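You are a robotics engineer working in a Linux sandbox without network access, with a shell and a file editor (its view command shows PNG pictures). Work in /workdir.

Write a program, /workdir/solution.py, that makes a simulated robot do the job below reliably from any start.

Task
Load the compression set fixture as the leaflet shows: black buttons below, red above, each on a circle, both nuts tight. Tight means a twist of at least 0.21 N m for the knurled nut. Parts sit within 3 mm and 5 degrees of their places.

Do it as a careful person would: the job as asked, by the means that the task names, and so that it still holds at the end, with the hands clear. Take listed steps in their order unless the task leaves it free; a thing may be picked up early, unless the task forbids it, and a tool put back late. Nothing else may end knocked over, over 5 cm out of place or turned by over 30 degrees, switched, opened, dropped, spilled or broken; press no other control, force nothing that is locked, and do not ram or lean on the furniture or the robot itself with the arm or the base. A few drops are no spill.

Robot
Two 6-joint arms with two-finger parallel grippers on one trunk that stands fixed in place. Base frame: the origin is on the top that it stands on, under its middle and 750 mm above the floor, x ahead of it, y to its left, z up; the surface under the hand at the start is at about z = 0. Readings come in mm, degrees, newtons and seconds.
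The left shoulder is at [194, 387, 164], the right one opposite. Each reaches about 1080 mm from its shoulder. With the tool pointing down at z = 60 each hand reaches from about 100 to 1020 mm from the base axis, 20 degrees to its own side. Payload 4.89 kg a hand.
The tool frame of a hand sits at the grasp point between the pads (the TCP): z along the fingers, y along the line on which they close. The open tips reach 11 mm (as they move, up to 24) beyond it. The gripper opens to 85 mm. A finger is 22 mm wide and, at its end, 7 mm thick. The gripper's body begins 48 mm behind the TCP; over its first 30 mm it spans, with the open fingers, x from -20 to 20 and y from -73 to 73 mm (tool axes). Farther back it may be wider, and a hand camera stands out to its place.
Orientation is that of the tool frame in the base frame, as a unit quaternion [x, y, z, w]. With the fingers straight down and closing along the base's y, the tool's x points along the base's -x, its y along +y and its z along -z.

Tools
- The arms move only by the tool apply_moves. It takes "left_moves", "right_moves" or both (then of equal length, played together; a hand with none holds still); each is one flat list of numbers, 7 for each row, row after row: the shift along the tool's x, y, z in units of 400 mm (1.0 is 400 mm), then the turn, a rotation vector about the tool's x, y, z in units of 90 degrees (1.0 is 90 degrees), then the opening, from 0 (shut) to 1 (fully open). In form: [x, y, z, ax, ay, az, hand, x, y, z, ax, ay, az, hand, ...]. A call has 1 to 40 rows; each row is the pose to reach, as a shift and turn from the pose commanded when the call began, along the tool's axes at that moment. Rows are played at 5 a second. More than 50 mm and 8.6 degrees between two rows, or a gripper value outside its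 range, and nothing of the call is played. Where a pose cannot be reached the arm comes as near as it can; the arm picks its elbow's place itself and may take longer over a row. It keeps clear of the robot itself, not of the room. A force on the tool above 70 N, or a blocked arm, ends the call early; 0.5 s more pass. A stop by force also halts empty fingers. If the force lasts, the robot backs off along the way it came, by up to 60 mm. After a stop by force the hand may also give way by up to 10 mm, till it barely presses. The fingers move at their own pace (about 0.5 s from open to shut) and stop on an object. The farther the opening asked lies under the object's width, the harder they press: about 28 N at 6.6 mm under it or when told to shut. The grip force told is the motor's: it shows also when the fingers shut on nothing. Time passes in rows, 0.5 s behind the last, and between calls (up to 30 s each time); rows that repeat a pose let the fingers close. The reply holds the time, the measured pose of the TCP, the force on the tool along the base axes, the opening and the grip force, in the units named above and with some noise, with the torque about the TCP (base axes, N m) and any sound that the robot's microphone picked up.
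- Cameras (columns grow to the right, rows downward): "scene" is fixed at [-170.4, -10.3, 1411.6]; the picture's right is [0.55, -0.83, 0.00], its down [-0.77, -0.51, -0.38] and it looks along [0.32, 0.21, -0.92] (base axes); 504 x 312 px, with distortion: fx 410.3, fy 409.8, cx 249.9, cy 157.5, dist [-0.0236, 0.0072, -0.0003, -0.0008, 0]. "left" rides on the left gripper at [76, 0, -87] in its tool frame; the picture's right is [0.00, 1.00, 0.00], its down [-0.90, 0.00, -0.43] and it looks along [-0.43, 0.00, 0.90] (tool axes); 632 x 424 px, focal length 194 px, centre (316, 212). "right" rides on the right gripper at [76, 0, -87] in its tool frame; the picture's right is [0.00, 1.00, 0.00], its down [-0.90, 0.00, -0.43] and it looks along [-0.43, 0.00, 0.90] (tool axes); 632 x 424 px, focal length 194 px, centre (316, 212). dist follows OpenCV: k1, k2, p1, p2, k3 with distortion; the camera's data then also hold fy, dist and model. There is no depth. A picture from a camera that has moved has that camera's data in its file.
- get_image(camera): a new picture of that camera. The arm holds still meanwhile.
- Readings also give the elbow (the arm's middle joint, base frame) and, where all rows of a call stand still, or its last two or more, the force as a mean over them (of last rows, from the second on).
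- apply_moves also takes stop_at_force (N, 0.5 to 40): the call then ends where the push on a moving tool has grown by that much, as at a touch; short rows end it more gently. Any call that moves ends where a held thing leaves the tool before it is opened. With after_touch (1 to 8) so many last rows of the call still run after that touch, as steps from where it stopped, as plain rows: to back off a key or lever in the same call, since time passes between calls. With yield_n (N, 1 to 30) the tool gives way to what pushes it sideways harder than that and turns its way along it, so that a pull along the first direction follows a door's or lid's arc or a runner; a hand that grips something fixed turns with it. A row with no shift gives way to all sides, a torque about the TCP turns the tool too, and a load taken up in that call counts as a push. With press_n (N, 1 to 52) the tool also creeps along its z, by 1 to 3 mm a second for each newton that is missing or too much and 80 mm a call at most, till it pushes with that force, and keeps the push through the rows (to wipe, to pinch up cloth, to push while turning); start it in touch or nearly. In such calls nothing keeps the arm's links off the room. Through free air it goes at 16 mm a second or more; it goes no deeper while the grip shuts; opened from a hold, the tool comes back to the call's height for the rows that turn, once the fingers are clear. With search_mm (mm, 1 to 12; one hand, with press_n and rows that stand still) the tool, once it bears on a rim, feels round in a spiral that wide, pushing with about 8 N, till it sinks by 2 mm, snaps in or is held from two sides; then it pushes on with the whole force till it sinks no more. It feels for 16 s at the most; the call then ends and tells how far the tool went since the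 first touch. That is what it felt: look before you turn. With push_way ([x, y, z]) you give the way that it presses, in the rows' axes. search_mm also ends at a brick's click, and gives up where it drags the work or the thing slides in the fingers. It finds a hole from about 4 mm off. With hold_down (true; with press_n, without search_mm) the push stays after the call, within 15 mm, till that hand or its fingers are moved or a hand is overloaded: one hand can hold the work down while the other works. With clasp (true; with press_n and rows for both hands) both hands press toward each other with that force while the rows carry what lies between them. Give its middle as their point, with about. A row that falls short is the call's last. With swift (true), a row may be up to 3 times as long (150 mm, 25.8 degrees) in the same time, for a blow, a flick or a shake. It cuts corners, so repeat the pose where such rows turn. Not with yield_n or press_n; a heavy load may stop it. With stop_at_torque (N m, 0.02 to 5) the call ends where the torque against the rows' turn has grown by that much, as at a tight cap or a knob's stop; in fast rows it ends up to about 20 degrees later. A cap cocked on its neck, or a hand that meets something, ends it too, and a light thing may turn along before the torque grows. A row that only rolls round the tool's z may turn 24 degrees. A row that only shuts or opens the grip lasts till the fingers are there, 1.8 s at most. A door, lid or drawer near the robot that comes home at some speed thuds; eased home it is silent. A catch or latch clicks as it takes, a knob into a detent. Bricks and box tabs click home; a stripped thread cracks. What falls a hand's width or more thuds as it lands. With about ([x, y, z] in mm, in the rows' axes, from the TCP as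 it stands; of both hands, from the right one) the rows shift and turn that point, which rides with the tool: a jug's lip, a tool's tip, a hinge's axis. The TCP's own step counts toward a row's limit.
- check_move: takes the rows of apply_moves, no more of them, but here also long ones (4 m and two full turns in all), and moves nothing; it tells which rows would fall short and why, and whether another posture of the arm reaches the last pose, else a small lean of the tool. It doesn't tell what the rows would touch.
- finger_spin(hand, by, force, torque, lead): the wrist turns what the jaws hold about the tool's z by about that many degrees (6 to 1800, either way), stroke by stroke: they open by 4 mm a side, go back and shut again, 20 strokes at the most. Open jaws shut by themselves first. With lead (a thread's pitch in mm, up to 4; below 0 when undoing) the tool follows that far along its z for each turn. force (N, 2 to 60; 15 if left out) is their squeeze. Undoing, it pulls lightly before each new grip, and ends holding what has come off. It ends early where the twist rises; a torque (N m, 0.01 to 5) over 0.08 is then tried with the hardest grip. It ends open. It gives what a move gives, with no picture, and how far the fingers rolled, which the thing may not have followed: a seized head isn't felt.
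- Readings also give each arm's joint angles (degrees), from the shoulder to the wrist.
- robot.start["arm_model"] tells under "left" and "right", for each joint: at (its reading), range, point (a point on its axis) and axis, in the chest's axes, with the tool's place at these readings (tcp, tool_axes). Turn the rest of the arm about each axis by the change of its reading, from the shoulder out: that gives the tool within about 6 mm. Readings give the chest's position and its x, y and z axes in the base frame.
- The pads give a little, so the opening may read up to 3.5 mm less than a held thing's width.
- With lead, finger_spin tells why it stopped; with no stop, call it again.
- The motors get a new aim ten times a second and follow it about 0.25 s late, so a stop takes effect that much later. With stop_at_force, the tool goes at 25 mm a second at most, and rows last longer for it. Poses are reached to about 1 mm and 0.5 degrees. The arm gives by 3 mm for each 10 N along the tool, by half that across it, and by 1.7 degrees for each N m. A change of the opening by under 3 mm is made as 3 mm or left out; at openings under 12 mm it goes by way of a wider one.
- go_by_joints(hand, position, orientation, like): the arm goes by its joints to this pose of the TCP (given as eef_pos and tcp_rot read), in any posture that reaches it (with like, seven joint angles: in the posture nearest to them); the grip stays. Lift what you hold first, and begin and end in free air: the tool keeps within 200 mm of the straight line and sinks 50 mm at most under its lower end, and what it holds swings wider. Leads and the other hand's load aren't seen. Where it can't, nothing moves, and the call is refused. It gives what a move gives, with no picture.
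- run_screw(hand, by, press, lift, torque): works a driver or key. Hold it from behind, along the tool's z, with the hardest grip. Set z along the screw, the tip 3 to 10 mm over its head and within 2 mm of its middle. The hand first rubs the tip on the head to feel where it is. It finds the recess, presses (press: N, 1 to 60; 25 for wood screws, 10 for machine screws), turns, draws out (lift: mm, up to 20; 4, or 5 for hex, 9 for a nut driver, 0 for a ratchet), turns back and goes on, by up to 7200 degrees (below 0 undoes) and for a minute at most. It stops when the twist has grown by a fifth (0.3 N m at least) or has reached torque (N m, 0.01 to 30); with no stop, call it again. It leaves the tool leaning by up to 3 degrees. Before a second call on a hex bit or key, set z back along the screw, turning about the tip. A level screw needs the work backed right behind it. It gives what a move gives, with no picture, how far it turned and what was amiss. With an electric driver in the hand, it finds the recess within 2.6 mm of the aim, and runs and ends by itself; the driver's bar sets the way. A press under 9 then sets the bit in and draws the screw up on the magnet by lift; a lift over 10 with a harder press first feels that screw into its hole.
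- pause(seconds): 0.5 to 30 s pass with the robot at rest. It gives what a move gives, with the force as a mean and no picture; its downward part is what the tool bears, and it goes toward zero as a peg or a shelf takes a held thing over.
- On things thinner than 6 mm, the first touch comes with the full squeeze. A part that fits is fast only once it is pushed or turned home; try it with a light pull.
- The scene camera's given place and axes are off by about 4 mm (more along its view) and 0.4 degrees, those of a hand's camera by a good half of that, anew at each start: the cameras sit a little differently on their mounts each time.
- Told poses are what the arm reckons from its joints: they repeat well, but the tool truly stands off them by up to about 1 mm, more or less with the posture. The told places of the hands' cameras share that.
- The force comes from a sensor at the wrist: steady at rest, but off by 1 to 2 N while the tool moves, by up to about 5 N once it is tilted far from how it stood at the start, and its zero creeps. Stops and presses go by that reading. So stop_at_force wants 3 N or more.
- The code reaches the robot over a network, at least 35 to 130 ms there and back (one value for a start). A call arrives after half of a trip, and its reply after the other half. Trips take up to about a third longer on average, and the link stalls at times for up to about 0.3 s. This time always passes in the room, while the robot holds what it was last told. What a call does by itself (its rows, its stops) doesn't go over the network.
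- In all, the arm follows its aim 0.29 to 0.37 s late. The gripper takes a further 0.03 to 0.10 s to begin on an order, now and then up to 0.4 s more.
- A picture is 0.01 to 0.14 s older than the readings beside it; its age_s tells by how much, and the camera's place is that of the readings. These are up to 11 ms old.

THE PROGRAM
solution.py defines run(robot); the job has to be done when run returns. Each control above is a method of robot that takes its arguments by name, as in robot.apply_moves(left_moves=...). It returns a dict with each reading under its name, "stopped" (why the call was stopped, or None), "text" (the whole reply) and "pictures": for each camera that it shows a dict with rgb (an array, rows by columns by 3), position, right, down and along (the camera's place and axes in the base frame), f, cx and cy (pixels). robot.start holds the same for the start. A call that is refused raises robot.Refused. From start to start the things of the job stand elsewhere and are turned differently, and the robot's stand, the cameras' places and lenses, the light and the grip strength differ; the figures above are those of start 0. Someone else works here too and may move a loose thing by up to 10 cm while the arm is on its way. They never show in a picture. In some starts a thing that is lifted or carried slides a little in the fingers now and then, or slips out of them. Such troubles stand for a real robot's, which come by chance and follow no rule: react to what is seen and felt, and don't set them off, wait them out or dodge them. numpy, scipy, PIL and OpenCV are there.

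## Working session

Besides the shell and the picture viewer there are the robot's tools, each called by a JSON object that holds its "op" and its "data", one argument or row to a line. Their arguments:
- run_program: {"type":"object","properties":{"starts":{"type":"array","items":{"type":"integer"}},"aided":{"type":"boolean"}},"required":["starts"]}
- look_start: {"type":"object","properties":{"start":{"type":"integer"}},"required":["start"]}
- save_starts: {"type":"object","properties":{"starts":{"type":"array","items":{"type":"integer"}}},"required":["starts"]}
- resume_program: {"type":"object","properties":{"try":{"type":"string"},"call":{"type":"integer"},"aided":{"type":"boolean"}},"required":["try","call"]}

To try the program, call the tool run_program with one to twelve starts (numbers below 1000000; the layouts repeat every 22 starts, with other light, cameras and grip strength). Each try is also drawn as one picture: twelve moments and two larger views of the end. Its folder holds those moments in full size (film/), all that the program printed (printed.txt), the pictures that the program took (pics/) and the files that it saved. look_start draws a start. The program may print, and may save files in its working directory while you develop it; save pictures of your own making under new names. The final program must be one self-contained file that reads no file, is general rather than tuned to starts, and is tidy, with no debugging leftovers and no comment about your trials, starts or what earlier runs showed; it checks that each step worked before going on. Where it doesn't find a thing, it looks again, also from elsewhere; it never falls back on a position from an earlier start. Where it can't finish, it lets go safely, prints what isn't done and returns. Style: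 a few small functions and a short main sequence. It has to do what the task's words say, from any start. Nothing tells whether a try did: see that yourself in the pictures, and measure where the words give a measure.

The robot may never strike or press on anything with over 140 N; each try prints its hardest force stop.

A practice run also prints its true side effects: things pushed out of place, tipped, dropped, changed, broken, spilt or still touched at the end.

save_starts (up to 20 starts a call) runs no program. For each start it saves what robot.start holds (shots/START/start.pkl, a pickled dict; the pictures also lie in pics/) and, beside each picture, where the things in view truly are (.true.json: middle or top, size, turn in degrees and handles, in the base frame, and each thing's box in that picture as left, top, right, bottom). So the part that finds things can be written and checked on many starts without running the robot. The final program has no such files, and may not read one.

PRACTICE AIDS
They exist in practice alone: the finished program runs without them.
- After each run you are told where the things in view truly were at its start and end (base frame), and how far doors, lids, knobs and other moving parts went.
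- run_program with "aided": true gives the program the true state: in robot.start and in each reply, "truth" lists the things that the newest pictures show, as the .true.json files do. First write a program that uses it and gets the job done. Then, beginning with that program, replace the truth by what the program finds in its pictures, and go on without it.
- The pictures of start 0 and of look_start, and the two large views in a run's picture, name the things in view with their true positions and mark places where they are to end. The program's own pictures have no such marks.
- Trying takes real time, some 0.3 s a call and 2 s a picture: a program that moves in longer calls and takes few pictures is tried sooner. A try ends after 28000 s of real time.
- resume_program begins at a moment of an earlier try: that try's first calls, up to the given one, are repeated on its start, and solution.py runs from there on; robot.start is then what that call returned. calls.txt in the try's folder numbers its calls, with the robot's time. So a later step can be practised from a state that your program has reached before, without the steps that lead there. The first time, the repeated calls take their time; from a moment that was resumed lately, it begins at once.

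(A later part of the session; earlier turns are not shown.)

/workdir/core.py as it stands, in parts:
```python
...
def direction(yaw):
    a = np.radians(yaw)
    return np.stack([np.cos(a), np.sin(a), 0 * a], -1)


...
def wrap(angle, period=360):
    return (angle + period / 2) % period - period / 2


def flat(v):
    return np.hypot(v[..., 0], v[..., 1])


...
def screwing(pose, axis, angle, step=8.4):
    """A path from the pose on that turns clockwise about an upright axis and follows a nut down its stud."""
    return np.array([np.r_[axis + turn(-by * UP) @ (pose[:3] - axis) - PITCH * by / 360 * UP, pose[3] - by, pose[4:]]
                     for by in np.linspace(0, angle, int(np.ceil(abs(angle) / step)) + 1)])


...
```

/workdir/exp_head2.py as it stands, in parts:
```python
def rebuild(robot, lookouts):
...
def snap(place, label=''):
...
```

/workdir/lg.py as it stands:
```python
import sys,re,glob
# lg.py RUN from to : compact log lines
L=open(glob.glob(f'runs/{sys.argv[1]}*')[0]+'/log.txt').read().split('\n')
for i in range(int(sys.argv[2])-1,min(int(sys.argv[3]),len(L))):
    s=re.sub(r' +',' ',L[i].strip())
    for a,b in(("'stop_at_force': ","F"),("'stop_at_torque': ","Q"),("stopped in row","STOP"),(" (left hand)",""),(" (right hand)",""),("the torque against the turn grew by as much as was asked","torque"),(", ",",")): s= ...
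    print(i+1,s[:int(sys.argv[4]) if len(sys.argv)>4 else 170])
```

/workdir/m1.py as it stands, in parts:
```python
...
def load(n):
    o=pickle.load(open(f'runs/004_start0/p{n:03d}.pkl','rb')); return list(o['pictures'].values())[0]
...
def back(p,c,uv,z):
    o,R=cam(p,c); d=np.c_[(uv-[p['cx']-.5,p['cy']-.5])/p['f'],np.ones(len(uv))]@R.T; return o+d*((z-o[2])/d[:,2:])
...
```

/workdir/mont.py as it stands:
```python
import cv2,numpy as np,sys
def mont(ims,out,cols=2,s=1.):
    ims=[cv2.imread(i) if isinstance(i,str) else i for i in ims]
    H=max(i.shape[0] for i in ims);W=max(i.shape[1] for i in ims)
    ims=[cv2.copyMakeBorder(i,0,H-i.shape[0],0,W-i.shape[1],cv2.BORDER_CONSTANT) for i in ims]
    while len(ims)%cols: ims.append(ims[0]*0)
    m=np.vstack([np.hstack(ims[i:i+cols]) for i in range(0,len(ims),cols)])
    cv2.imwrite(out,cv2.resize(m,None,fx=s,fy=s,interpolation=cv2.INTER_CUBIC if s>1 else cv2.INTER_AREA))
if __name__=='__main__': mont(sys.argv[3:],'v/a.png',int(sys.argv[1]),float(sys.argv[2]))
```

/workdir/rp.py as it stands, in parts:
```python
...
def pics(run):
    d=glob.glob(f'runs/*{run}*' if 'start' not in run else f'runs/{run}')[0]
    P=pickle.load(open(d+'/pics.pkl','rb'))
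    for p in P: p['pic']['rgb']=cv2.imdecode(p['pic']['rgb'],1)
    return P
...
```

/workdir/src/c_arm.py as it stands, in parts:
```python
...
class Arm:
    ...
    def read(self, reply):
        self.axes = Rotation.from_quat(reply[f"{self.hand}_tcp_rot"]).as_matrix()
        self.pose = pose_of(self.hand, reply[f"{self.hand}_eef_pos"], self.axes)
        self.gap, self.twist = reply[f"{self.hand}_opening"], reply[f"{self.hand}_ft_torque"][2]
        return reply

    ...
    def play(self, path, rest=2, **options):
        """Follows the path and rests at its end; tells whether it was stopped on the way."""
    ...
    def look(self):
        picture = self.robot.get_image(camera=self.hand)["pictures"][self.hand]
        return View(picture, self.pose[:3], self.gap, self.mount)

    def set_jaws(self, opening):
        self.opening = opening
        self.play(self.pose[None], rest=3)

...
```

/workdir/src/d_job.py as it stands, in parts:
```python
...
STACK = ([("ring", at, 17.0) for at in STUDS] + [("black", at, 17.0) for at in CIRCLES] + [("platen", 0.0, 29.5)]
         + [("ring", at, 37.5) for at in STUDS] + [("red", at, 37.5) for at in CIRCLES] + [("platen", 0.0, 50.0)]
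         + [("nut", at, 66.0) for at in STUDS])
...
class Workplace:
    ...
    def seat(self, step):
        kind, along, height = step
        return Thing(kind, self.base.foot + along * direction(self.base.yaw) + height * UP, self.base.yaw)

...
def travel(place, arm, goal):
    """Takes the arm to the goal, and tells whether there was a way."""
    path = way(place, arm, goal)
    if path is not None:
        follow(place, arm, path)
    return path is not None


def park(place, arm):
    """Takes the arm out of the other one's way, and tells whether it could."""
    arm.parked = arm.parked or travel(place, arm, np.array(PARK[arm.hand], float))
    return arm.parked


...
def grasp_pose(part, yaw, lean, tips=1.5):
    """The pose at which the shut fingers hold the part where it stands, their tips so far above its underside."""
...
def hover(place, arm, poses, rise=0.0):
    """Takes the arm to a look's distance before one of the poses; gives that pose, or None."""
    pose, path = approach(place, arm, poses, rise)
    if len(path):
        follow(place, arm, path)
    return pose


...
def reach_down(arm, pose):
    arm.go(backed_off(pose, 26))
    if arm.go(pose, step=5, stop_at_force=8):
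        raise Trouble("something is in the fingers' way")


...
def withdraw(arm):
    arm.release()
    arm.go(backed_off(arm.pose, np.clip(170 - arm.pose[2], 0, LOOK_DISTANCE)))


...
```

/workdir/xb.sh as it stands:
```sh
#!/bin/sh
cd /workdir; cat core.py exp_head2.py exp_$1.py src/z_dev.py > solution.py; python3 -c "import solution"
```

```bash
cd /workdir && python3 lg.py 022_start52 1 300 140 | grep -v "hover" | cut -c1-140
```

```text
1 #1 pic 0 ([138.0,193.0,34.0],13.0) ([64.0,176.0,67.0],30.0) ([212.0,210.0,67.0],57.0)
2 #2 t1057 r4 [211.2,211.6,164.1] [147.6 0. 0.1] F [-0.9,-0.1,0.2] T [0.02,-0.15,0.0] w 42.4 0.0
3 > park right
4 #4 t1060 r13 [429.2,-78.1,302.5] [60.7 -0.2 0.1] F [-0.4,0.5,-0.1] T [-0.07,-0.07,0.0] w 42.4 0.0
5 #5 t1063 r12 [437.2,-285.8,400.4] [ 0.1 0.2 -0.1] F [-0.8,0.8,-0.2] T [-0.11,-0.12,-0.03] w 42.4 0.1
6 < park True
7 #7 t1069 l24 [266.2,701.1,262.4] [ 0.3 -0.3 -0. ] F [0.3,0.0,0.2] T [0.0,0.04,0.0] w 85.3 0.0
8 #8 t1074 l23 [290.3,330.2,110.4] [-129.6 0.2 -0.1] F [-0.1,-0.7,0.6] T [0.09,-0.03,-0.01] w 85.3 0.0
9 #9 pic 1 ([138.0,193.0,34.0],13.0) ([64.0,176.0,67.0],30.0) ([212.0,210.0,67.0],57.0)
10 #11 t1076 l6 [300.7,360.3,109.8] [-125.3 -0.2 0.2] F [-0.3,-0.6,0.7] T [0.07,-0.05,0.01] w 85.3 0.0
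11 #12 pic 2 ([138.0,193.0,34.0],13.0) ([64.0,176.0,67.0],30.0) ([212.0,210.0,67.0],57.0)
12 > run_down nut[ 63.95 175.9 66. ]y193.0 0.15
14 #14 t1080 l12 [63.9,175.5,171.0] [-91.9 0.2 -0. ] F [0.0,-0.5,-0.3] T [0.08,-0.02,-0.01] w 42.9 0.0
16 #15 pic 3 ([138.0,193.0,34.0],13.0) ([64.0,176.0,67.0],30.0) ([212.0,210.0,67.0],57.0)
17 > stroke_angle left nut[ 63.95 175.9 66. ]y193.0 [ 63.95 175.9 94.47 -92. 0. 0. ] -> 120
18 > feel_platen left [ 63.95 175.9 94.47 -92. 0. 0. ]
20 #21 t1082 l5 [138.1,192.8,162.9] [-90.2 -0.3 0. ] F [0.2,-0.4,0.2] T [0.06,0.01,0.0] w 42.9 0.1
22 > feel left [138. 193. 58.] [138. 193. 82.97 -90. 0. 0. ]
23 #22 t1084 l4 [137.7,194.0,95.9] [-89.7 0.3 0. ] F [0.1,-0.5,-0.1] T [0.09,0.0,0.0] w 0.0 27.6
24 #23 t1086 l11 {F5} [138.2,192.5,81.4] [-90.2 -0. -0.3] F [0.1,-0.8,1.5] T [0.11,-0.01,0.0] w 0.0 27.7 STOP 9: force; the commanded pose n
25 #24 t1088 l8 {F5} [138.3,192.5,81.4] [-90.2 -0. -0.3] F [0.2,-0.3,1.0] T [0.07,0.03,0.01] w 0.0 27.9 STOP 3: force; the commanded pose no
26 #25 t1089 l3 [137.1,193.3,102.0] [-90.2 0.1 0.4] F [0.7,-0.5,-0.6] T [0.09,0.09,-0.01] w 0.0 27.6
27 #26 t1091 l4 [137.1,193.3,101.9] [-90.2 0.1 0.4] F [0.4,-0.5,-0.8] T [0.08,0.05,-0.01] w 42.9 0.1
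28 < feel -0.49
30 #28 t1093 l7 [64.7,176.3,174.8] [-91.8 -0.1 -0.2] F [0.3,-0.7,-0.6] T [0.1,0.06,-0.01] w 42.9 0.1
32 < feel_platen -0.49
33 > feel left [ 63.95 175.9 76. ] [ 63.95 175.9 94.47 -92. 0. 0. ]
34 #29 t1094 l4 [63.6,175.6,113.5] [-92.3 0.2 0.1] F [0.2,-0.3,0.1] T [0.05,0.03,0.0] w 0.0 28.4
35 #30 t1097 l10 {F5} [64.5,175.1,100.0] [-91.6 -0.4 0.2] F [0.1,-0.3,1.0] T [0.04,0.01,0.0] w 0.0 28.5 STOP 8: force; the commanded pose no
36 #31 t1098 l9 {F5} [64.8,175.5,100.0] [-91.6 -0.4 0.2] F [0.1,-0.1,0.3] T [0.06,0.04,-0.02] w 0.0 27.9 STOP 3: force; the commanded pose n
37 #32 t1099 l3 [63.6,175.7,120.2] [-92.3 0.3 -0.2] F [0.0,-0.5,-0.5] T [0.08,0.0,0.02] w 0.0 28.5
38 #33 t1101 l4 [63.6,175.7,120.1] [-92.3 0.3 -0.2] F [0.3,-0.1,-0.6] T [0.02,0.06,0.02] w 42.9 0.1
39 < feel 0.11
40 > turn_nut left nut[ 63.95 175.9 58.6 ]y193.0 [ 63.95 175.9 87.07 -92. 0. 0. ] 93.00 120
41 #34 t1102 l3 [63.5,176.0,112.5] [-92.3 0. 0.2] F [-0.3,-0.3,-0.1] T [0.02,-0.05,0.0] w 42.9 0.1
42 #35 t1104 l8 {F8} [63.9,175.5,87.9] [-91.8 0.1 0.2] F [0.5,-0.3,0.1] T [0.06,0.08,-0.01] w 42.9 0.1
43 #36 t1111 l28 [64.5,176.0,86.2] [-91.8 -0.4 -0.4] F [0.1,-0.4,0.0] T [0.05,0.02,0.01] w 43.2 0.1
44 #37 t1112 l3 [63.6,175.7,121.5] [-92.3 0.2 -0.1] F [0.0,-0.8,-0.3] T [0.1,0.02,-0.04] w 43.2 0.0
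45 < turn_nut None
46 > feel left [ 63.95 175.9 76. ] [ 63.95 175.9 94.47 -92. 0. 0. ]
47 #38 t1114 l3 [64.3,176.5,115.0] [-91.8 0. 0.3] F [-0.3,-0.7,0.0] T [0.1,-0.04,0.01] w 0.0 18.9
48 #39 t1117 l11 {F5} [63.9,175.7,99.5] [-91.8 0.3 -0.2] F [0.3,-0.6,0.9] T [0.02,0.0,-0.02] w 0.0 19.8 STOP 9: force; the commanded pose no
49 #40 t1118 l8 {F5} [63.9,175.7,99.4] [-91.9 0.2 -0.2] F [0.0,-0.5,0.4] T [0.05,0.03,0.0] w 0.0 19.1 STOP 3: force; the commanded pose now 
50 #41 t1119 l3 [63.6,176.0,119.8] [-91.9 -0.1 0.2] F [0.3,-0.9,-0.7] T [0.12,0.05,0.0] w 0.0 19.0
51 #42 t1121 l4 [63.7,176.0,119.8] [-91.9 -0.1 0.2] F [0.4,-0.7,-0.6] T [0.1,0.06,0.0] w 43.2 0.2
52 < feel -0.49
53 #43 t1123 l4 [63.7,176.0,119.8] [-91.9 -0.1 0.2] F [0.3,-0.5,-0.5] T [0.07,0.05,0.0] w 54.0 0.0
54 #44 t1124 l4 [63.7,176.1,169.9] [-91.9 -0.1 0.2] F [0.1,0.0,-0.2] T [-0.01,0.02,-0.03] w 54.0 0.1
55 < run_down None
56 > run_down nut[212.05 210.1 66. ]y193.0 0
58 #46 t1128 l12 [212.6,209.7,170.5] [-32.4 0.3 -0.6] F [0.0,-0.4,0.0] T [0.04,-0.01,0.0] w 43.2 0.0
60 #47 pic 4 ([138.0,193.0,34.0],13.0) ([64.0,176.0,67.0],-58.0) ([212.0,210.0,67.0],57.0)
61 > stroke_angle left nut[212.05 210.1 66. ]y193.0 [212.05 210.1 94.47 -32. 0. 0. ] -> 150
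62 > feel_platen left [212.05 210.1 94.47 -32. 0. 0. ]
64 #53 t1131 l10 [138.4,193.2,162.7] [15.3 -0.6 -0.1] F [0.6,-0.4,-0.1] T [0.08,0.08,-0.01] w 43.2 0.1
66 > feel left [138. 193. 58.] [138. 193. 82.97 15. 0. 0. ]
67 #54 t1133 l4 [136.6,192.7,95.8] [14.9 0.2 0. ] F [0.5,-0.5,-0.2] T [0.09,0.08,0.0] w 0.0 18.4
68 #55 t1135 l10 {F5} [138.5,192.8,81.5] [14.9 0.2 0. ] F [0.8,-0.7,1.1] T [0.1,0.04,0.01] w 0.0 24.4 STOP 8: force; the commanded pose now 
69 #56 t1136 l8 {F5} [138.5,192.8,81.5] [14.9 0.2 0. ] F [0.3,-1.0,1.0] T [0.12,-0.01,0.0] w 0.0 24.7 STOP 4: force; the commanded pose now 
70 #57 t1138 l3 [137.9,193.3,102.0] [15.1 -0.4 0.1] F [0.1,-0.4,-0.9] T [0.07,0.02,-0.02] w 0.0 18.4
71 #58 t1139 l4 [137.9,193.3,102.0] [15.1 -0.4 0.1] F [0.0,-0.5,-0.4] T [0.08,-0.01,-0.03] w 42.9 0.1
72 < feel -0.39
74 #60 t1142 l11 [212.3,210.3,174.0] [-32.2 -0.1 0. ] F [-0.1,-0.5,-0.1] T [0.08,-0.01,0.01] w 42.9 0.1
76 < feel_platen -0.39
77 > feel left [212.05 210.1 76. ] [212.05 210.1 94.47 -32. 0. 0. ]
78 #61 t1144 l4 [211.1,209.9,114.1] [-32. 0.3 0. ] F [0.4,-0.5,-0.3] T [0.09,0.05,0.0] w 0.0 28.1
79 #62 t1146 l11 {F5} [212.4,210.1,99.4] [-32. 0.3 0. ] F [0.5,-0.8,0.5] T [0.1,0.03,-0.03] w 0.0 27.9 STOP 9: force; the commanded pose now
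80 #63 t1148 l8 {F5} [212.4,210.1,99.4] [-32. 0. 0.] F [0.1,-0.3,0.5] T [0.06,-0.01,-0.02] w 0.0 28.3 STOP 4: force; the commanded pose now 
81 #64 t1149 l3 [211.7,210.1,119.4] [-32. 0. 0.] F [0.5,-0.2,-0.4] T [0.03,0.06,-0.02] w 0.0 28.4
82 #65 t1151 l4 [211.9,210.0,120.4] [-32. 0. 0.] F [0.2,-0.5,-0.2] T [0.07,0.02,0.0] w 42.9 0.0
83 < feel -0.49
84 #66 t1152 l4 [211.9,210.0,120.4] [-32. 0. 0.] F [0.3,-0.4,-0.2] T [0.07,0.03,-0.02] w 53.7 0.0
85 #67 t1154 l4 [211.7,210.2,169.3] [-32. 0. 0.] F [-0.2,-0.6,-0.2] T [0.06,-0.04,-0.01] w 53.7 0.0
86 < run_down None
87 > nip_up nut[ 63.95 175.9 58. ]y193.0
89 #69 t1160 l23 [64.6,174.9,163.3] [103.2 0.2 -0.3] F [0.8,-0.2,-0.3] T [0.06,0.11,-0.01] w 42.9 0.1
91 #70 pic 5 ([138.0,193.0,34.0],13.0) ([64.0,176.0,67.0],-58.0) ([212.0,210.0,67.0],57.0)
92 > stroke_angle left nut[ 63.67 178.53 58. ]y193.0 [ 63.67 178.53 86.47 103. 0. 0. ] -> 120
93 #75 t1162 l4 [63.3,178.4,112.1] [103.3 -0.2 -0. ] F [0.1,-0.3,0.1] T [0.05,0.01,0.01] w 42.9 0.0
94 #76 t1164 l8 {F8} [63.4,178.3,87.1] [102.8 0.2 0.4] F [-0.1,-0.3,0.5] T [0.05,-0.05,0.0] w 42.9 0.0
95 #77 t1166 l4 [63.4,178.3,87.2] [102.8 0.2 0.4] F [0.3,-0.4,0.6] T [0.09,-0.08,-0.02] w 31.3 33.6
96 #78 t1167 l3 [63.6,178.3,87.2] [99.7 0.2 0.4] F [0.0,-0.3,0.6] T [0.02,0.0,0.05] w 31.3 33.8
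97 #79 t1168 l3 [63.7,178.3,87.2] [97. 0.2 0.4] F [0.5,-0.2,0.5] T [0.02,0.06,0.04] w 31.3 34.1
98 #80 t1170 l3 [63.8,178.3,87.2] [93.7 0.1 0.5] F [3.9,-2.9,-0.1] T [0.11,0.05,0.04] w 31.3 34.1
99 #81 t1171 l3 [64.2,178.7,87.1] [90.5 0.2 0.5] F [4.3,-2.6,0.1] T [0.08,0.11,0.05] w 31.3 34.0
100 #82 t1172 l3 [64.1,178.7,87.0] [88.1 0.3 0.2] F [9.2,-1.0,0.2] T [0.06,0.03,0.08] w 31.3 34.1
101 #83 t1173 l3 [64.2,178.5,87.0] [84.7 -0.2 0. ] F [11.3,1.7,-0.3] T [0.09,-0.1,0.11] w 31.3 33.9
102 #84 t1175 l3 [64.3,178.6,87.0] [81.7 0.3 0.1] F [16.7,3.0,0.6] T [0.18,-0.17,0.11] w 31.3 34.3
103 #85 t1176 l3 [64.4,178.5,87.0] [78.8 0.2 0.1] F [18.2,1.1,0.1] T [0.01,-0.44,0.11] w 31.3 33.6
104 #86 t1177 l3 [63.3,178.1,87.0] [75.8 0. 0.2] F [19.9,2.2,0.1] T [0.06,-0.41,0.06] w 31.3 33.0
105 #87 t1179 l3 [63.5,178.0,87.0] [72.9 0.2 0.5] F [18.2,0.2,0.0] T [0.05,-0.52,0.13] w 31.3 33.8
106 #88 t1181 l4 [63.5,178.0,87.0] [72.8 0.2 0.5] F [0.5,-0.4,0.2] T [0.07,0.08,0.01] w 42.4 0.1
107 #89 t1182 l4 [61.0,178.5,167.0] [72.8 0.3 1.7] F [0.0,-0.7,-0.3] T [0.13,0.01,-0.02] w 42.4 0.0
108 < nip_up False
109 > nip_up nut[212.05 210.1 57.9 ]y193.0
111 #91 t1186 l12 [211.8,209.5,162.3] [132.7 0.2 0.4] F [-0.5,-0.8,0.2] T [0.13,-0.1,0.01] w 42.4 0.2
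113 #92 pic 6 ([137.0,193.0,34.0],13.0) ([63.0,176.0,66.0],-90.0) ([211.0,210.0,67.0],57.0)
114 > stroke_angle left nut[209.52 212.07 57.9 ]y193.0 [209.52 212.07 86.37 133. 0. 0. ] -> 135
115 #97 t1188 l4 [209.2,212.2,112.9] [133.2 0.1 -0.2] F [0.0,-0.5,0.1] T [0.11,0.0,0.0] w 42.4 0.1
116 #98 t1190 l8 {F8} [209.5,212.0,86.4] [132.7 -0. -0.1] F [-0.1,-0.5,0.4] T [0.08,-0.01,0.0] w 42.4 0.0
117 #99 t1192 l4 [209.2,211.7,86.4] [132.7 0.1 -0. ] F [-2.6,-4.4,1.3] T [0.08,0.09,0.04] w 30.8 35.0
118 #100 t1193 l3 [209.3,211.8,86.4] [130.2 0.1 -0. ] F [-2.9,-3.7,1.1] T [-0.02,-0.03,0.07] w 30.8 34.2
119 #101 t1194 l3 [209.5,211.8,86.4] [126.5 -0.1 0.1] F [0.0,-1.4,-0.2] T [0.22,-0.05,0.01] w 30.8 34.3
120 #102 t1196 l3 [209.6,211.9,86.4] [123.9 -0.1 0.1] F [0.5,0.1,0.9] T [-0.04,0.06,0.12] w 30.8 34.0
121 #103 t1197 l3 [209.6,212.0,86.4] [120.7 0.1 -0.1] F [2.9,3.1,0.2] T [0.05,0.07,0.14] w 30.8 34.1
122 #104 t1198 l3 [209.7,212.1,86.4] [117.7 0.2 -0.1] F [5.7,1.5,0.4] T [0.03,0.1,0.15] w 30.8 34.1
123 #105 t1200 l3 [209.8,212.2,86.4] [114.7 0.1 -0.2] F [8.0,4.5,-0.2] T [0.06,0.11,0.17] w 30.8 34.6
124 #106 t1201 l3 [209.9,212.2,86.4] [112. 0.2 -0.3] F [7.3,4.7,0.2] T [0.03,-0.02,0.2] w 30.8 34.2
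125 #107 t1202 l3 [210.0,212.3,86.1] [108.6 0.1 -0.3] F [11.9,5.5,0.4] T [0.22,-0.25,0.22] w 30.8 34.4
126 #108 t1203 l3 [209.9,212.1,86.1] [105.8 -0. -0.4] F [16.5,5.1,0.5] T [0.13,-0.3,0.27] w 30.8 34.3
127 #109 t1205 l3 [209.3,211.1,86.1] [102.5 0.2 -0.1] F [18.5,4.0,-0.2] T [0.2,-0.06,0.25] w 30.8 34.5
128 #110 t1206 l3 [209.5,211.3,86.2] [100. 0.3 0.2] F [18.2,0.4,0.0] T [0.23,-0.41,0.35] w 30.8 34.2
129 #111 t1207 l3 [208.9,211.6,86.0] [97. 0.4 -0.1] F [19.4,-1.0,-0.3] T [0.08,-0.17,0.41] w 31.3 34.2
130 #112 t1209 l4 [209.0,211.6,86.0] [96.9 0.4 -0.1] F [0.0,-0.3,0.1] T [0.06,-0.01,-0.01] w 42.4 0.1
131 #113 t1211 l4 [205.3,211.8,166.6] [96. 0.3 0.8] F [0.0,-0.5,-0.8] T [0.08,-0.02,-0.02] w 42.4 0.0
132 < nip_up True
133 > nip_up nut[ 63.67 178.53 58. ]y193.0
135 #115 t1213 l7 [63.5,179.0,162.4] [103. -0.2 -0.1] F [0.7,-0.7,0.1] T [0.14,0.12,0.01] w 42.4 0.0
137 #116 pic 7 ([135.0,192.0,34.0],12.0) ([61.0,176.0,66.0],-91.0) ([209.0,208.0,67.0],24.0) ([290.0,-430.0,12.0],-90.0)
138 > stroke_angle left nut[ 60.66 178.69 58. ]y193.0 [ 60.66 178.69 86.47 103. 0. 0. ] -> 120
139 #121 t1215 l4 [60.5,177.9,113.0] [103. -0. 0.3] F [0.1,-0.5,0.0] T [0.07,0.01,0.0] w 42.4 0.0
140 #122 t1218 l8 {F8} [61.0,178.7,86.3] [103.1 0.3 -0.1] F [0.4,-0.4,0.1] T [0.06,0.08,0.01] w 42.4 0.1
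141 #123 t1219 l4 [60.2,178.4,86.2] [103. 0.1 -0.2] F [-2.6,-4.2,0.2] T [0.07,-0.12,-0.11] w 30.8 34.1
142 #124 t1221 l3 [60.3,178.5,86.1] [100.3 0.1 -0.2] F [-0.1,0.0,1.1] T [0.06,-0.24,0.28] w 30.8 33.7
143 #125 t1222 l3 [60.4,178.5,86.1] [97.2 0.1 -0.2] F [0.3,-0.6,0.3] T [0.06,0.17,0.07] w 31.3 33.9
144 #126 t1223 l3 [60.6,178.5,86.0] [93.9 0.1 -0.2] F [0.6,0.0,0.7] T [0.11,0.26,0.15] w 31.3 34.7
145 #127 t1225 l3 [60.7,178.6,86.0] [91.1 0.2 -0.3] F [0.1,-0.8,0.3] T [0.02,-0.31,0.08] w 31.3 34.2
146 #128 t1226 l3 [60.7,178.6,86.0] [88.1 0.2 -0.5] F [5.4,-0.6,0.6] T [0.09,-0.27,0.16] w 31.3 34.2
147 #129 t1227 l3 [61.0,178.7,86.0] [85.1 0.1 -0.2] F [8.4,-1.9,0.3] T [-0.03,-0.11,0.17] w 31.3 34.5
148 #130 t1228 l3 [61.2,178.7,86.1] [82.1 -0. -0.2] F [10.4,0.7,0.1] T [0.1,-0.45,0.29] w 31.3 34.4
149 #131 t1230 l3 [61.1,178.7,86.0] [79.1 -0.2 -0.5] F [15.4,0.8,0.4] T [0.15,-0.33,0.53] w 31.3 35.3
150 #132 t1232 l4 [61.2,178.7,86.0] [79.1 -0.2 -0.5] F [-0.2,-0.7,0.3] T [0.12,-0.02,0.01] w 42.4 0.0
151 #133 t1233 l4 [57.2,178.4,166.6] [78.2 0.1 0.1] F [0.1,-0.6,-0.4] T [0.1,0.01,-0.02] w 42.4 0.0
152 < nip_up True
153 > nip_up nut[ 63.95 175.9 58. ]y193.0
155 #135 t1236 l7 [63.8,176.3,163.4] [102.7 -0. 0.2] F [-0.2,-0.5,0.0] T [0.08,-0.02,-0.01] w 42.4 0.1
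157 #136 pic 8 ([135.0,192.0,34.0],12.0) ([61.0,176.0,66.0],-112.0) ([209.0,208.0,67.0],24.0) ([290.0,-430.0,12.0],-90.0)
158 > stroke_angle left nut[ 60.36 178.89 58. ]y193.0 [ 60.36 178.89 86.47 103. 0. 0. ] -> 120
159 #141 t1238 l4 [60.7,178.4,112.3] [103.2 0.4 -0. ] F [0.4,-0.6,0.2] T [0.1,0.06,0.0] w 42.4 0.0
160 #142 t1240 l8 {F8} [60.4,179.2,86.9] [103.2 -0.4 -0.1] F [0.3,-0.6,0.4] T [0.1,0.04,-0.01] w 42.4 0.0
161 #143 t1242 l4 [60.2,179.2,87.0] [103.3 -0.5 -0.1] F [0.2,0.3,1.7] T [0.04,0.05,0.27] w 31.6 34.4
162 #144 t1243 l3 [60.3,179.3,86.9] [100.7 -0.5 -0. ] F [0.3,-0.8,0.2] T [0.11,0.12,0.38] w 32.1 34.3
163 #145 t1245 l4 [60.3,179.4,86.9] [100.1 -0.6 -0.1] F [0.2,-0.6,0.4] T [0.12,0.02,-0.02] w 43.2 0.0
164 #146 t1246 l4 [60.2,178.8,166.8] [100.1 -0.4 -0.1] F [0.4,-0.8,-0.3] T [0.11,0.07,-0.02] w 43.2 0.1
165 < nip_up True
166 > nip_up nut[212.05 210.1 58. ]y193.0
168 #148 t1249 l8 [211.9,209.9,162.4] [132.8 -0.1 0. ] F [-0.2,-1.0,-0.1] T [0.15,-0.03,-0.05] w 43.2 0.1
170 #149 pic 9 ([135.0,192.0,34.0],12.0) ([61.0,176.0,66.0],-113.0) ([209.0,208.0,67.0],24.0)
171 > stroke_angle left nut[208.15 210.39 58. ]y193.0 [208.15 210.39 86.47 133. 0. 0. ] -> 135
172 #154 t1251 l4 [207.6,210.2,113.0] [133.2 0.2 -0.1] F [0.5,-0.5,0.7] T [0.08,0.07,-0.01] w 43.2 0.0
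173 #155 t1254 l8 {F8} [208.9,210.7,86.4] [132.7 0.3 0. ] F [0.5,-0.6,0.4] T [0.09,0.07,-0.01] w 43.2 0.1
174 #156 t1255 l4 [208.3,210.2,86.5] [132.5 0.2 0.2] F [-1.6,-3.6,0.1] T [0.1,0.05,-0.01] w 31.3 33.4
175 #157 t1256 l3 [208.3,210.3,86.5] [130.2 0.3 0.4] F [-2.3,-3.8,0.4] T [-0.07,0.15,0.02] w 30.8 33.5
176 #158 t1258 l3 [208.4,210.3,86.5] [126.8 0.1 0.1] F [-1.1,-1.2,1.4] T [0.15,-0.03,0.19] w 31.3 33.3
177 #159 t1259 l3 [208.3,210.5,86.5] [123.5 0.1 0.1] F [-0.1,-0.5,-0.1] T [0.04,0.22,0.26] w 31.3 34.1
178 #160 t1260 l3 [208.7,210.1,86.4] [120.5 -0.1 0.1] F [-1.4,-0.8,0.1] T [0.12,-0.2,0.4] w 31.6 34.5
179 #161 t1262 l4 [208.7,210.1,86.4] [119.9 -0.1 0.1] F [0.1,-0.7,0.2] T [0.12,0.01,-0.02] w 42.9 0.2
180 #162 t1264 l4 [208.5,210.2,166.0] [119.9 -0.1 0.1] F [0.3,-0.6,-0.5] T [0.12,0.04,-0.03] w 42.9 0.1
181 < nip_up True
182 
```

```bash
cd /workdir && python3 rp.py 022_start52 full 2 1 1 2 3 5
```

```text
(no output)
```

View /workdir/v/a.png

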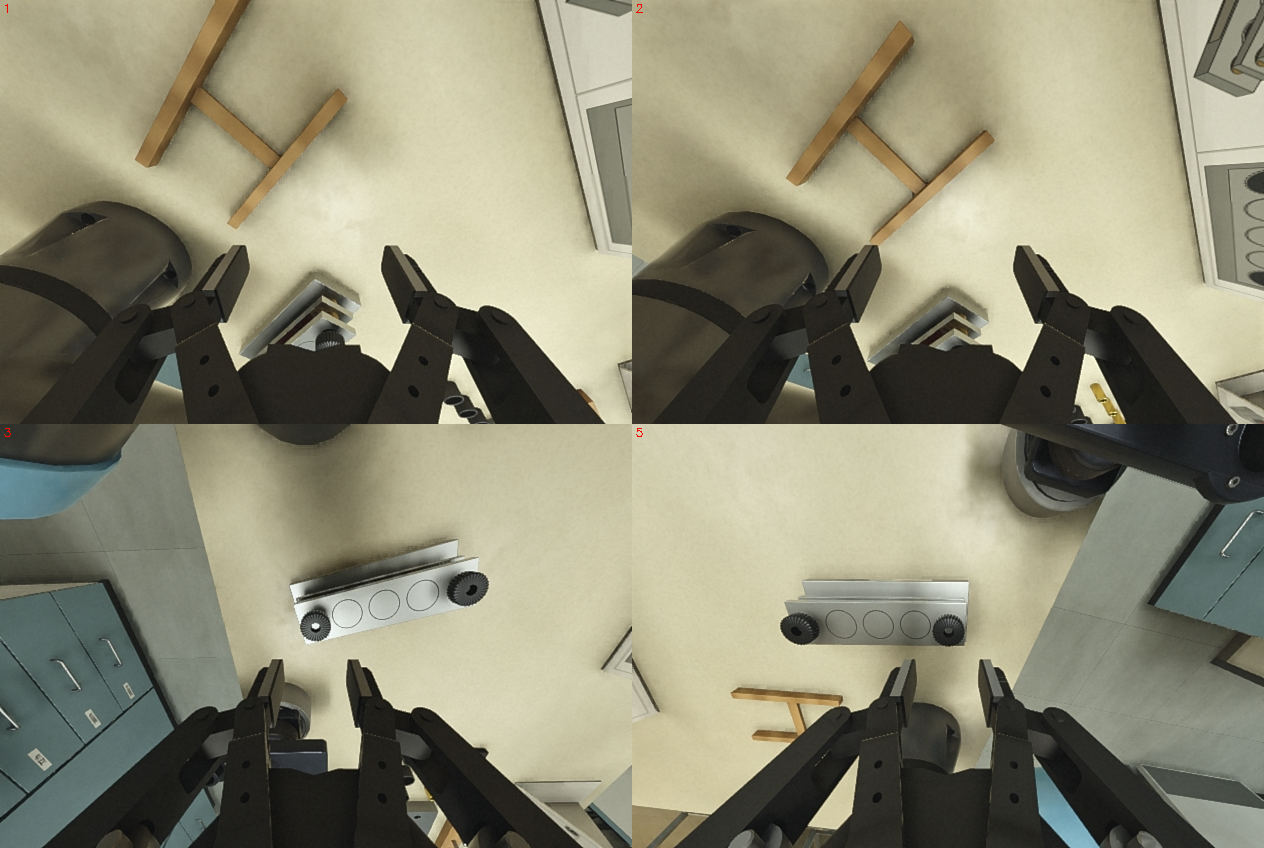

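```bash
cd /workdir
cat > exp_c.py <<'E'


def run(robot):
    place = rebuild(robot, [(167, 66, 110, -77), (180, 10, 110, -77), (260, 300, 110, 41)])
    park(place, place.arms[0]); arm = place.arms[1]; arm.opening = 43
    minus, plus = sorted([place.seat(s) for s in STACK[-2:]], key=lambda n: n.foot[0])
    def yaw(nut): return [t['yaw'] for t in robot.truth if 'nut' in t['name'] and flat(np.array(t['centre']) - nut.foot) < 20][0]
    def to(nut, goal, work=False):
        nut.foot[2] = 57.6
        pose = grasp_pose(nut, 163 if nut is minus else 148, (0, 0), tips=5); pose[3] -= 30
        hover(place, arm, [pose]); reach_down(arm, pose); arm.set_jaws(24)
        for _ in range(2):
            by = wrap(yaw(nut) - goal)
            if abs(by) > 4: arm.play(screwing(arm.pose, nut.foot, by))
        snap(place, f'to {goal} T {arm.twist}')
        if work:
            robot.pause(seconds=15); snap(place, 'hold')
            arm.play(screwing(arm.pose, nut.foot, 90, 2)); snap(place, 'slip')
        withdraw(arm)
    to(minus, -70); to(plus, -12); to(minus, -86, True)
    to(minus, -55); to(plus, -50, True)
    to(minus, -25); to(plus, -75, True)
E
./xb.sh c
```

```text
(no output)
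```

{"op": "resume_program", "data": {
  "try": "018_start52",
  "call": 610,
  "aided": true
}}

```text
start 52: the program ran to its end; ended at 1301 s after 91 calls; force stops 0; side effects: none; picture: runs/023_start52/film.png
truly, at the start (base frame, mm): fixture base middle [138.0, 194.0, 34.0], turned 13.0 degrees; set button middle [448.0, 186.0, 6.0], turned -99.0 degrees; set button middle [235.0, 65.0, 6.0], turned -131.0 degrees; set button middle [114.0, 88.0, 6.0], turned 92.0 degrees; spacer ring middle [425.0, 261.0, 5.0], turned 73.0 degrees; spacer ring middle [147.0, 31.0, 5.0], turned 85.0 degrees; platen middle [205.0, 420.0, 18.0], turned -82.0 degrees; set button middle [311.0, 61.0, 6.0], turned 136.0 degrees; set button middle [583.0, 12.0, 6.0], turned 131.0 degrees; set button middle [224.0, -41.0, 6.0], turned -80.0 degrees; spacer ring middle [451.0, 9.0, 5.0], turned 121.0 degrees; spacer ring middle [352.0, 240.0, 5.0], turned 76.0 degrees; platen middle [300.0, 433.0, 18.0], turned -82.0 degrees; knurled nut middle [409.0, 419.0, 9.0], turned 30.0 degrees; knurled nut middle [348.0, 143.0, 9.0], turned 75.0 degrees; leaflet middle [611.0, 268.0, 133.0], turned -90.0 degrees
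truly, at the end (base frame, mm): fixture base middle [138.0, 192.0, 34.0], turned 12.0 degrees; platen middle [138.0, 192.0, 54.0], turned 12.0 degrees; platen middle [138.0, 192.0, 33.0], turned -168.0 degrees; knurled nut middle [64.0, 176.0, 67.0], turned -24.0 degrees; knurled nut middle [212.0, 208.0, 66.0], turned -47.0 degrees; plate rest middle [279.0, 429.0, 7.0], turned -82.0 degrees; outer shell middle [240.0, -129.0, 12.0], turned -90.0 degrees; leaflet middle [611.0, 268.0, 133.0], turned -90.0 degrees; outer shell middle [240.0, -197.0, 12.0], turned -90.0 degrees
t1085 n67@30 n67@57 start
t1110 n67@-71 n67@57 to -70 T 0.01
t1128 n67@-70 n67@-7 to -12 T 0.38
t1144 n67@-84 n67@-7 to -86 T 0.54
t1160 n66@-85 n67@-7 hold
t1171 n66@-89 n67@-7 slip
t1188 n67@-55 n67@-6 to -55 T -0.13
t1205 n67@-55 n66@-24 to -50 T 0.42
t1220 n67@-55 n66@-25 hold
t1232 n67@-55 n66@-27 slip
t1253 n67@-24 n66@-27 to -25 T -0.04
t1270 n67@-24 n66@-42 to -75 T 0.17
t1285 n67@-24 n66@-42 hold
t1297 n67@-24 n66@-47 slip
loaded 14 sim 1301s calls 91 pics 4 real 1071s
```

```bash
cd /workdir && python3 rp.py 023_start52 full 2 1 0 1 2 3; python3 - <<'E'
import pickle,numpy as np
for r in ('023_start52','019_start52'):
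  P=pickle.load(open(f'runs/{r}/pics.pkl','rb'))
  for i,p in list(enumerate(P))[:5]:
    print(r,i,p['hand'],p['pose'].round(0),[t['name'][:8] for t in p['truth']])
E
ls runs/023_start52/pics runs/023_start52/film; ls runs/018_start52/pics | tail -4
```

```text
023_start52 0 right [211. 212. 164. 148.   0.   0.] ['fixture ', 'platen', 'platen', 'knurled ', 'knurled ', 'plate re', 'outer sh', 'leaflet', 'outer sh']
023_start52 1 left [167.  67. 111. -77.  -0.  -0.] ['fixture ', 'platen', 'platen', 'knurled ', 'knurled ', 'outer sh', 'inner tu', 'outer sh', 'guide pi', 'core pin', 'rubber c', 'leaflet', 'plate re', 'core pin', 'pin bloc', 'core pin']
023_start52 2 left [180.  10. 110. -77.  -0.  -0.] ['fixture ', 'platen', 'platen', 'knurled ', 'knurled ', 'outer sh', 'inner tu', 'outer sh', 'inner tu', 'rubber c', 'outer sh', 'rubber c', 'guide pi', 'core pin', 'leaflet', 'core pin']
023_start52 3 left [261. 299. 110.  41.   0.   0.] ['fixture ', 'platen', 'platen', 'knurled ', 'knurled ', 'plate re', 'leaflet', 'guide pi', 'core pin', 'leaflet', 'rubber c', 'core pin', 'pin bloc', 'core pin', 'guide pi', 'mould ba']
019_start52 0 right [211. 211. 164. 148.   0.   0.] ['fixture ', 'set butt', 'set butt', 'set butt', 'spacer r', 'spacer r', 'platen', 'set butt', 'set butt', 'spacer r', 'spacer r', 'platen', 'knurled ', 'knurled ', 'plate re', 'outer sh']
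019_start52 1 right [211. 211. 164. 148.   0.   0.] ['fixture ', 'set butt', 'set butt', 'set butt', 'spacer r', 'spacer r', 'platen', 'set butt', 'set butt', 'spacer r', 'spacer r', 'platen', 'knurled ', 'knurled ', 'plate re', 'outer sh']
019_start52 2 right [212. 210. 166. 120.  -0.   0.] ['fixture ', 'set butt', 'set butt', 'set butt', 'spacer r', 'spacer r', 'platen', 'set butt', 'set butt', 'spacer r', 'spacer r', 'platen', 'knurled ', 'knurled ', 'plate re', 'outer sh']
019_start52 3 right [212. 210. 166. 120.  -0.   0.] ['fixture ', 'set butt', 'set butt', 'set butt', 'spacer r', 'spacer r', 'platen', 'set butt', 'set butt', 'spacer r', 'spacer r', 'platen', 'knurled ', 'knurled ', 'plate re', 'outer sh']
019_start52 4 right [212. 210. 166. 120.  -0.   0.] ['fixture ', 'set butt', 'set butt', 'set butt', 'spacer r', 'spacer r', 'platen', 'set butt', 'set butt', 'spacer r', 'spacer r', 'platen', 'knurled ', 'knurled ', 'plate re', 'outer sh']
runs/023_start52/film:
00_1055s.png
01_1055s.png
02_1112s.png
03_1112s.png
04_1171s.png
05_1171s.png
06_1235s.png
07_1235s.png
08_1300s.png
09_1300s.png
10_1301s.png
11_1301s.png

runs/023_start52/pics:
668_right.json
668_right.png
669_right.json
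669_right.png
678_left.json
678_left.png
681_left.json
681_left.png
684_left.json
684_left.png
716_right.json
716_right.png
738_right.json
738_right.png
```

View /workdir/v/a.png

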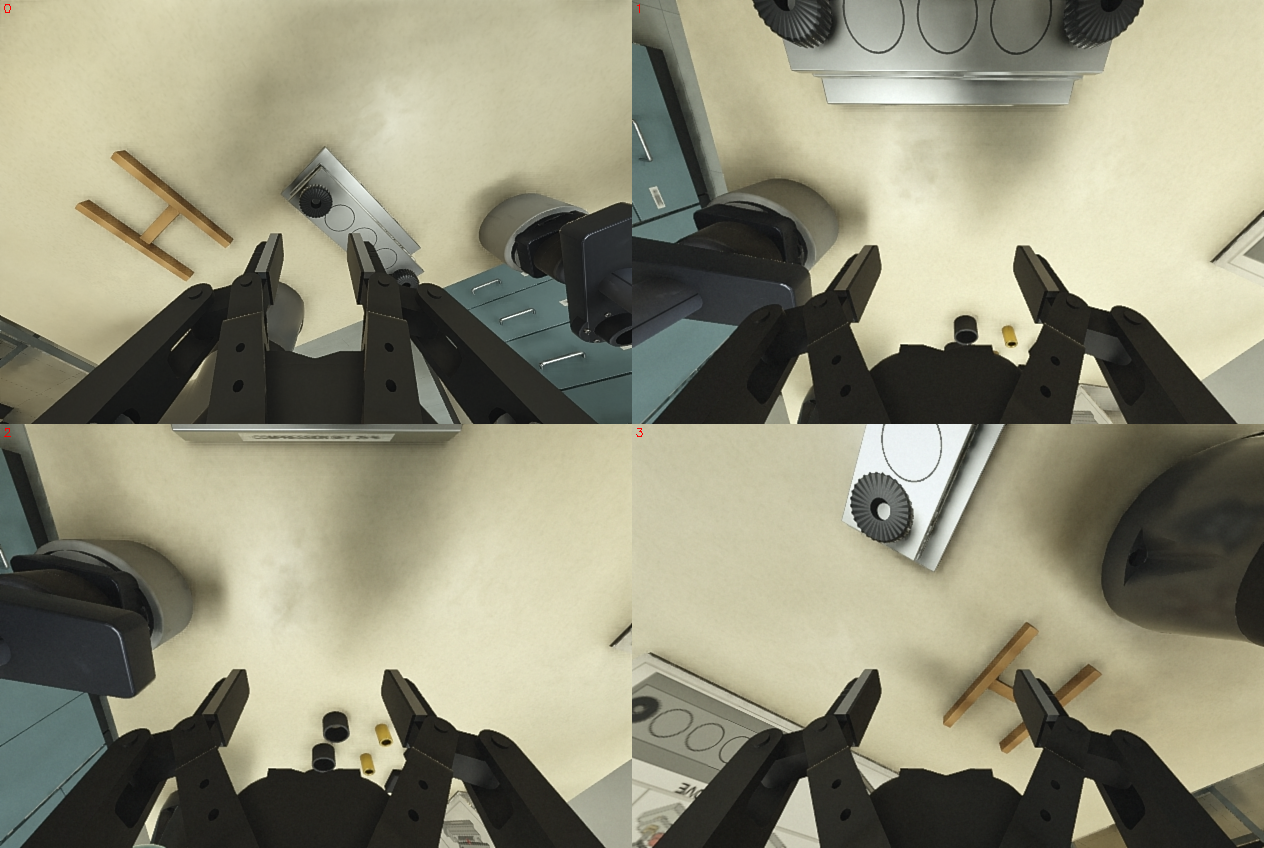

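```bash
cd /workdir
python3 - <<'E'
s=open('exp_c.py').read()
s=s.replace('''    place = rebuild(robot, [(167, 66, 110, -77), (180, 10, 110, -77), (260, 300, 110, 41)])
    park(place, place.arms[0]); arm = place.arms[1]; arm.opening = 43
''','''    place = rebuild(robot, []); arm = place.arms[1]; arm.opening = 85
    for p in ([158, 108, 72, 103, -55, 0], [165, 85, 72, 103, -60, 0], [180, 100, 80, 110, -45, 0]):
        if travel(place, arm, np.array(p, float)):
            arm.look(); n = sum('button' in t['name'] and flat(np.array(t['centre']) - place.base.foot) < 70 for t in robot.truth); print(n)
            if n == 6: break
    else: return
    arm.opening = 43; snap(place, 'start')
''').replace("            robot.pause(seconds=15); snap(place, 'hold')\n","            robot.pause(seconds=8); snap(place, 'hold')\n")
open('exp_c.py','w').write(s)
E
./xb.sh c
```

```text
(no output)
```

{"op": "resume_program", "data": {
  "try": "018_start52",
  "call": 610,
  "aided": true
}}

```text
start 52: the program ran to its end; ended at 1239 s after 75 calls; force stops 0; side effects: none; picture: runs/024_start52/film.png
truly, at the start (base frame, mm): fixture base middle [138.0, 194.0, 34.0], turned 13.0 degrees; set button middle [448.0, 186.0, 6.0], turned -99.0 degrees; set button middle [235.0, 65.0, 6.0], turned -131.0 degrees; set button middle [114.0, 88.0, 6.0], turned 92.0 degrees; spacer ring middle [425.0, 261.0, 5.0], turned 73.0 degrees; spacer ring middle [147.0, 31.0, 5.0], turned 85.0 degrees; platen middle [205.0, 420.0, 18.0], turned -82.0 degrees; set button middle [311.0, 61.0, 6.0], turned 136.0 degrees; set button middle [583.0, 12.0, 6.0], turned 131.0 degrees; set button middle [224.0, -41.0, 6.0], turned -80.0 degrees; spacer ring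 middle [451.0, 9.0, 5.0], turned 121.0 degrees; spacer ring middle [352.0, 240.0, 5.0], turned 76.0 degrees; platen middle [300.0, 433.0, 18.0], turned -82.0 degrees; knurled nut middle [409.0, 419.0, 9.0], turned 30.0 degrees; knurled nut middle [348.0, 143.0, 9.0], turned 75.0 degrees; leaflet middle [611.0, 268.0, 133.0], turned -90.0 degrees
truly, at the end (base frame, mm): fixture base middle [138.0, 191.0, 34.0], turned 12.0 degrees; platen middle [138.0, 191.0, 53.0], turned 12.0 degrees; platen middle [138.0, 191.0, 33.0], turned -168.0 degrees; knurled nut middle [64.0, 176.0, 67.0], turned -56.0 degrees; knurled nut middle [213.0, 206.0, 66.0], turned -94.0 degrees; plate rest middle [279.0, 429.0, 7.0], turned -82.0 degrees; outer shell middle [240.0, -129.0, 12.0], turned -90.0 degrees; leaflet middle [611.0, 268.0, 133.0], turned -90.0 degrees; outer shell middle [240.0, -197.0, 12.0], turned -90.0 degrees
t1057 n67@30 n67@57 start
6
t1061 -39,-0@31 0,0@-89 40,1@-43 -39,-0@69 0,0@-97 40,-0@74 n67@30 n67@57 start
t1074 -39,-0@31 0,0@-89 40,1@-43 -39,-0@69 0,0@-97 40,-0@74 n67@-71 n67@57 to -70 T 0.06
t1091 -39,-0@31 0,0@-89 40,1@-43 -39,-0@69 0,0@-97 40,-0@74 n67@-70 n67@-7 to -12 T 0.41
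t1108 -39,-0@31 0,0@-89 40,1@-43 -39,-0@69 0,0@-97 40,-0@74 n67@-82 n67@-7 to -86 T 0.34
t1117 -39,-1@31 0,0@-89 40,-0@-43 -39,-0@69 0,0@-97 40,-0@74 n67@-83 n67@-7 hold
t1128 -38,-1@31 0,0@-88 40,-0@-43 -39,-0@69 0,0@-98 40,-0@74 n66@-90 n67@-7 slip
t1144 -38,-1@31 0,0@-88 40,-0@-43 -39,-0@69 0,0@-97 40,-0@74 n67@-59 n67@-7 to -55 T -0.14
t1160 -39,-1@30 0,0@-87 40,-0@-43 -39,-0@68 0,0@-98 40,-0@74 n67@-56 n66@-94 to -50 T -0.1
t1169 -41,-0@30 1,-0@-86 40,-0@-42 -39,-1@68 1,-1@-98 40,-0@74 n67@-56 n66@-94 hold
t1180 -43,-0@30 1,-0@-86 40,-0@-42 -39,-2@67 2,-1@-98 40,-0@74 n67@-56 n66@-94 slip
t1199 -43,2@31 1,1@-85 40,-0@-42 -39,-1@67 3,-1@-98 40,1@74 n67@-56 n66@-94 to -25 T 0.17
t1215 -44,2@30 1,-0@-85 40,-0@-42 -39,-1@67 4,-1@-98 40,1@75 n67@-56 n66@-94 to -75 T 0.01
t1224 -44,2@31 1,-0@-84 40,-0@-41 -39,-1@66 5,-1@-98 40,1@75 n67@-56 n66@-94 hold
t1235 -44,2@30 1,1@-84 40,-1@-41 -38,-1@65 8,-2@-98 41,0@75 n67@-56 n66@-94 slip
loaded 14 sim 1239s calls 75 pics 2 real 942s
```

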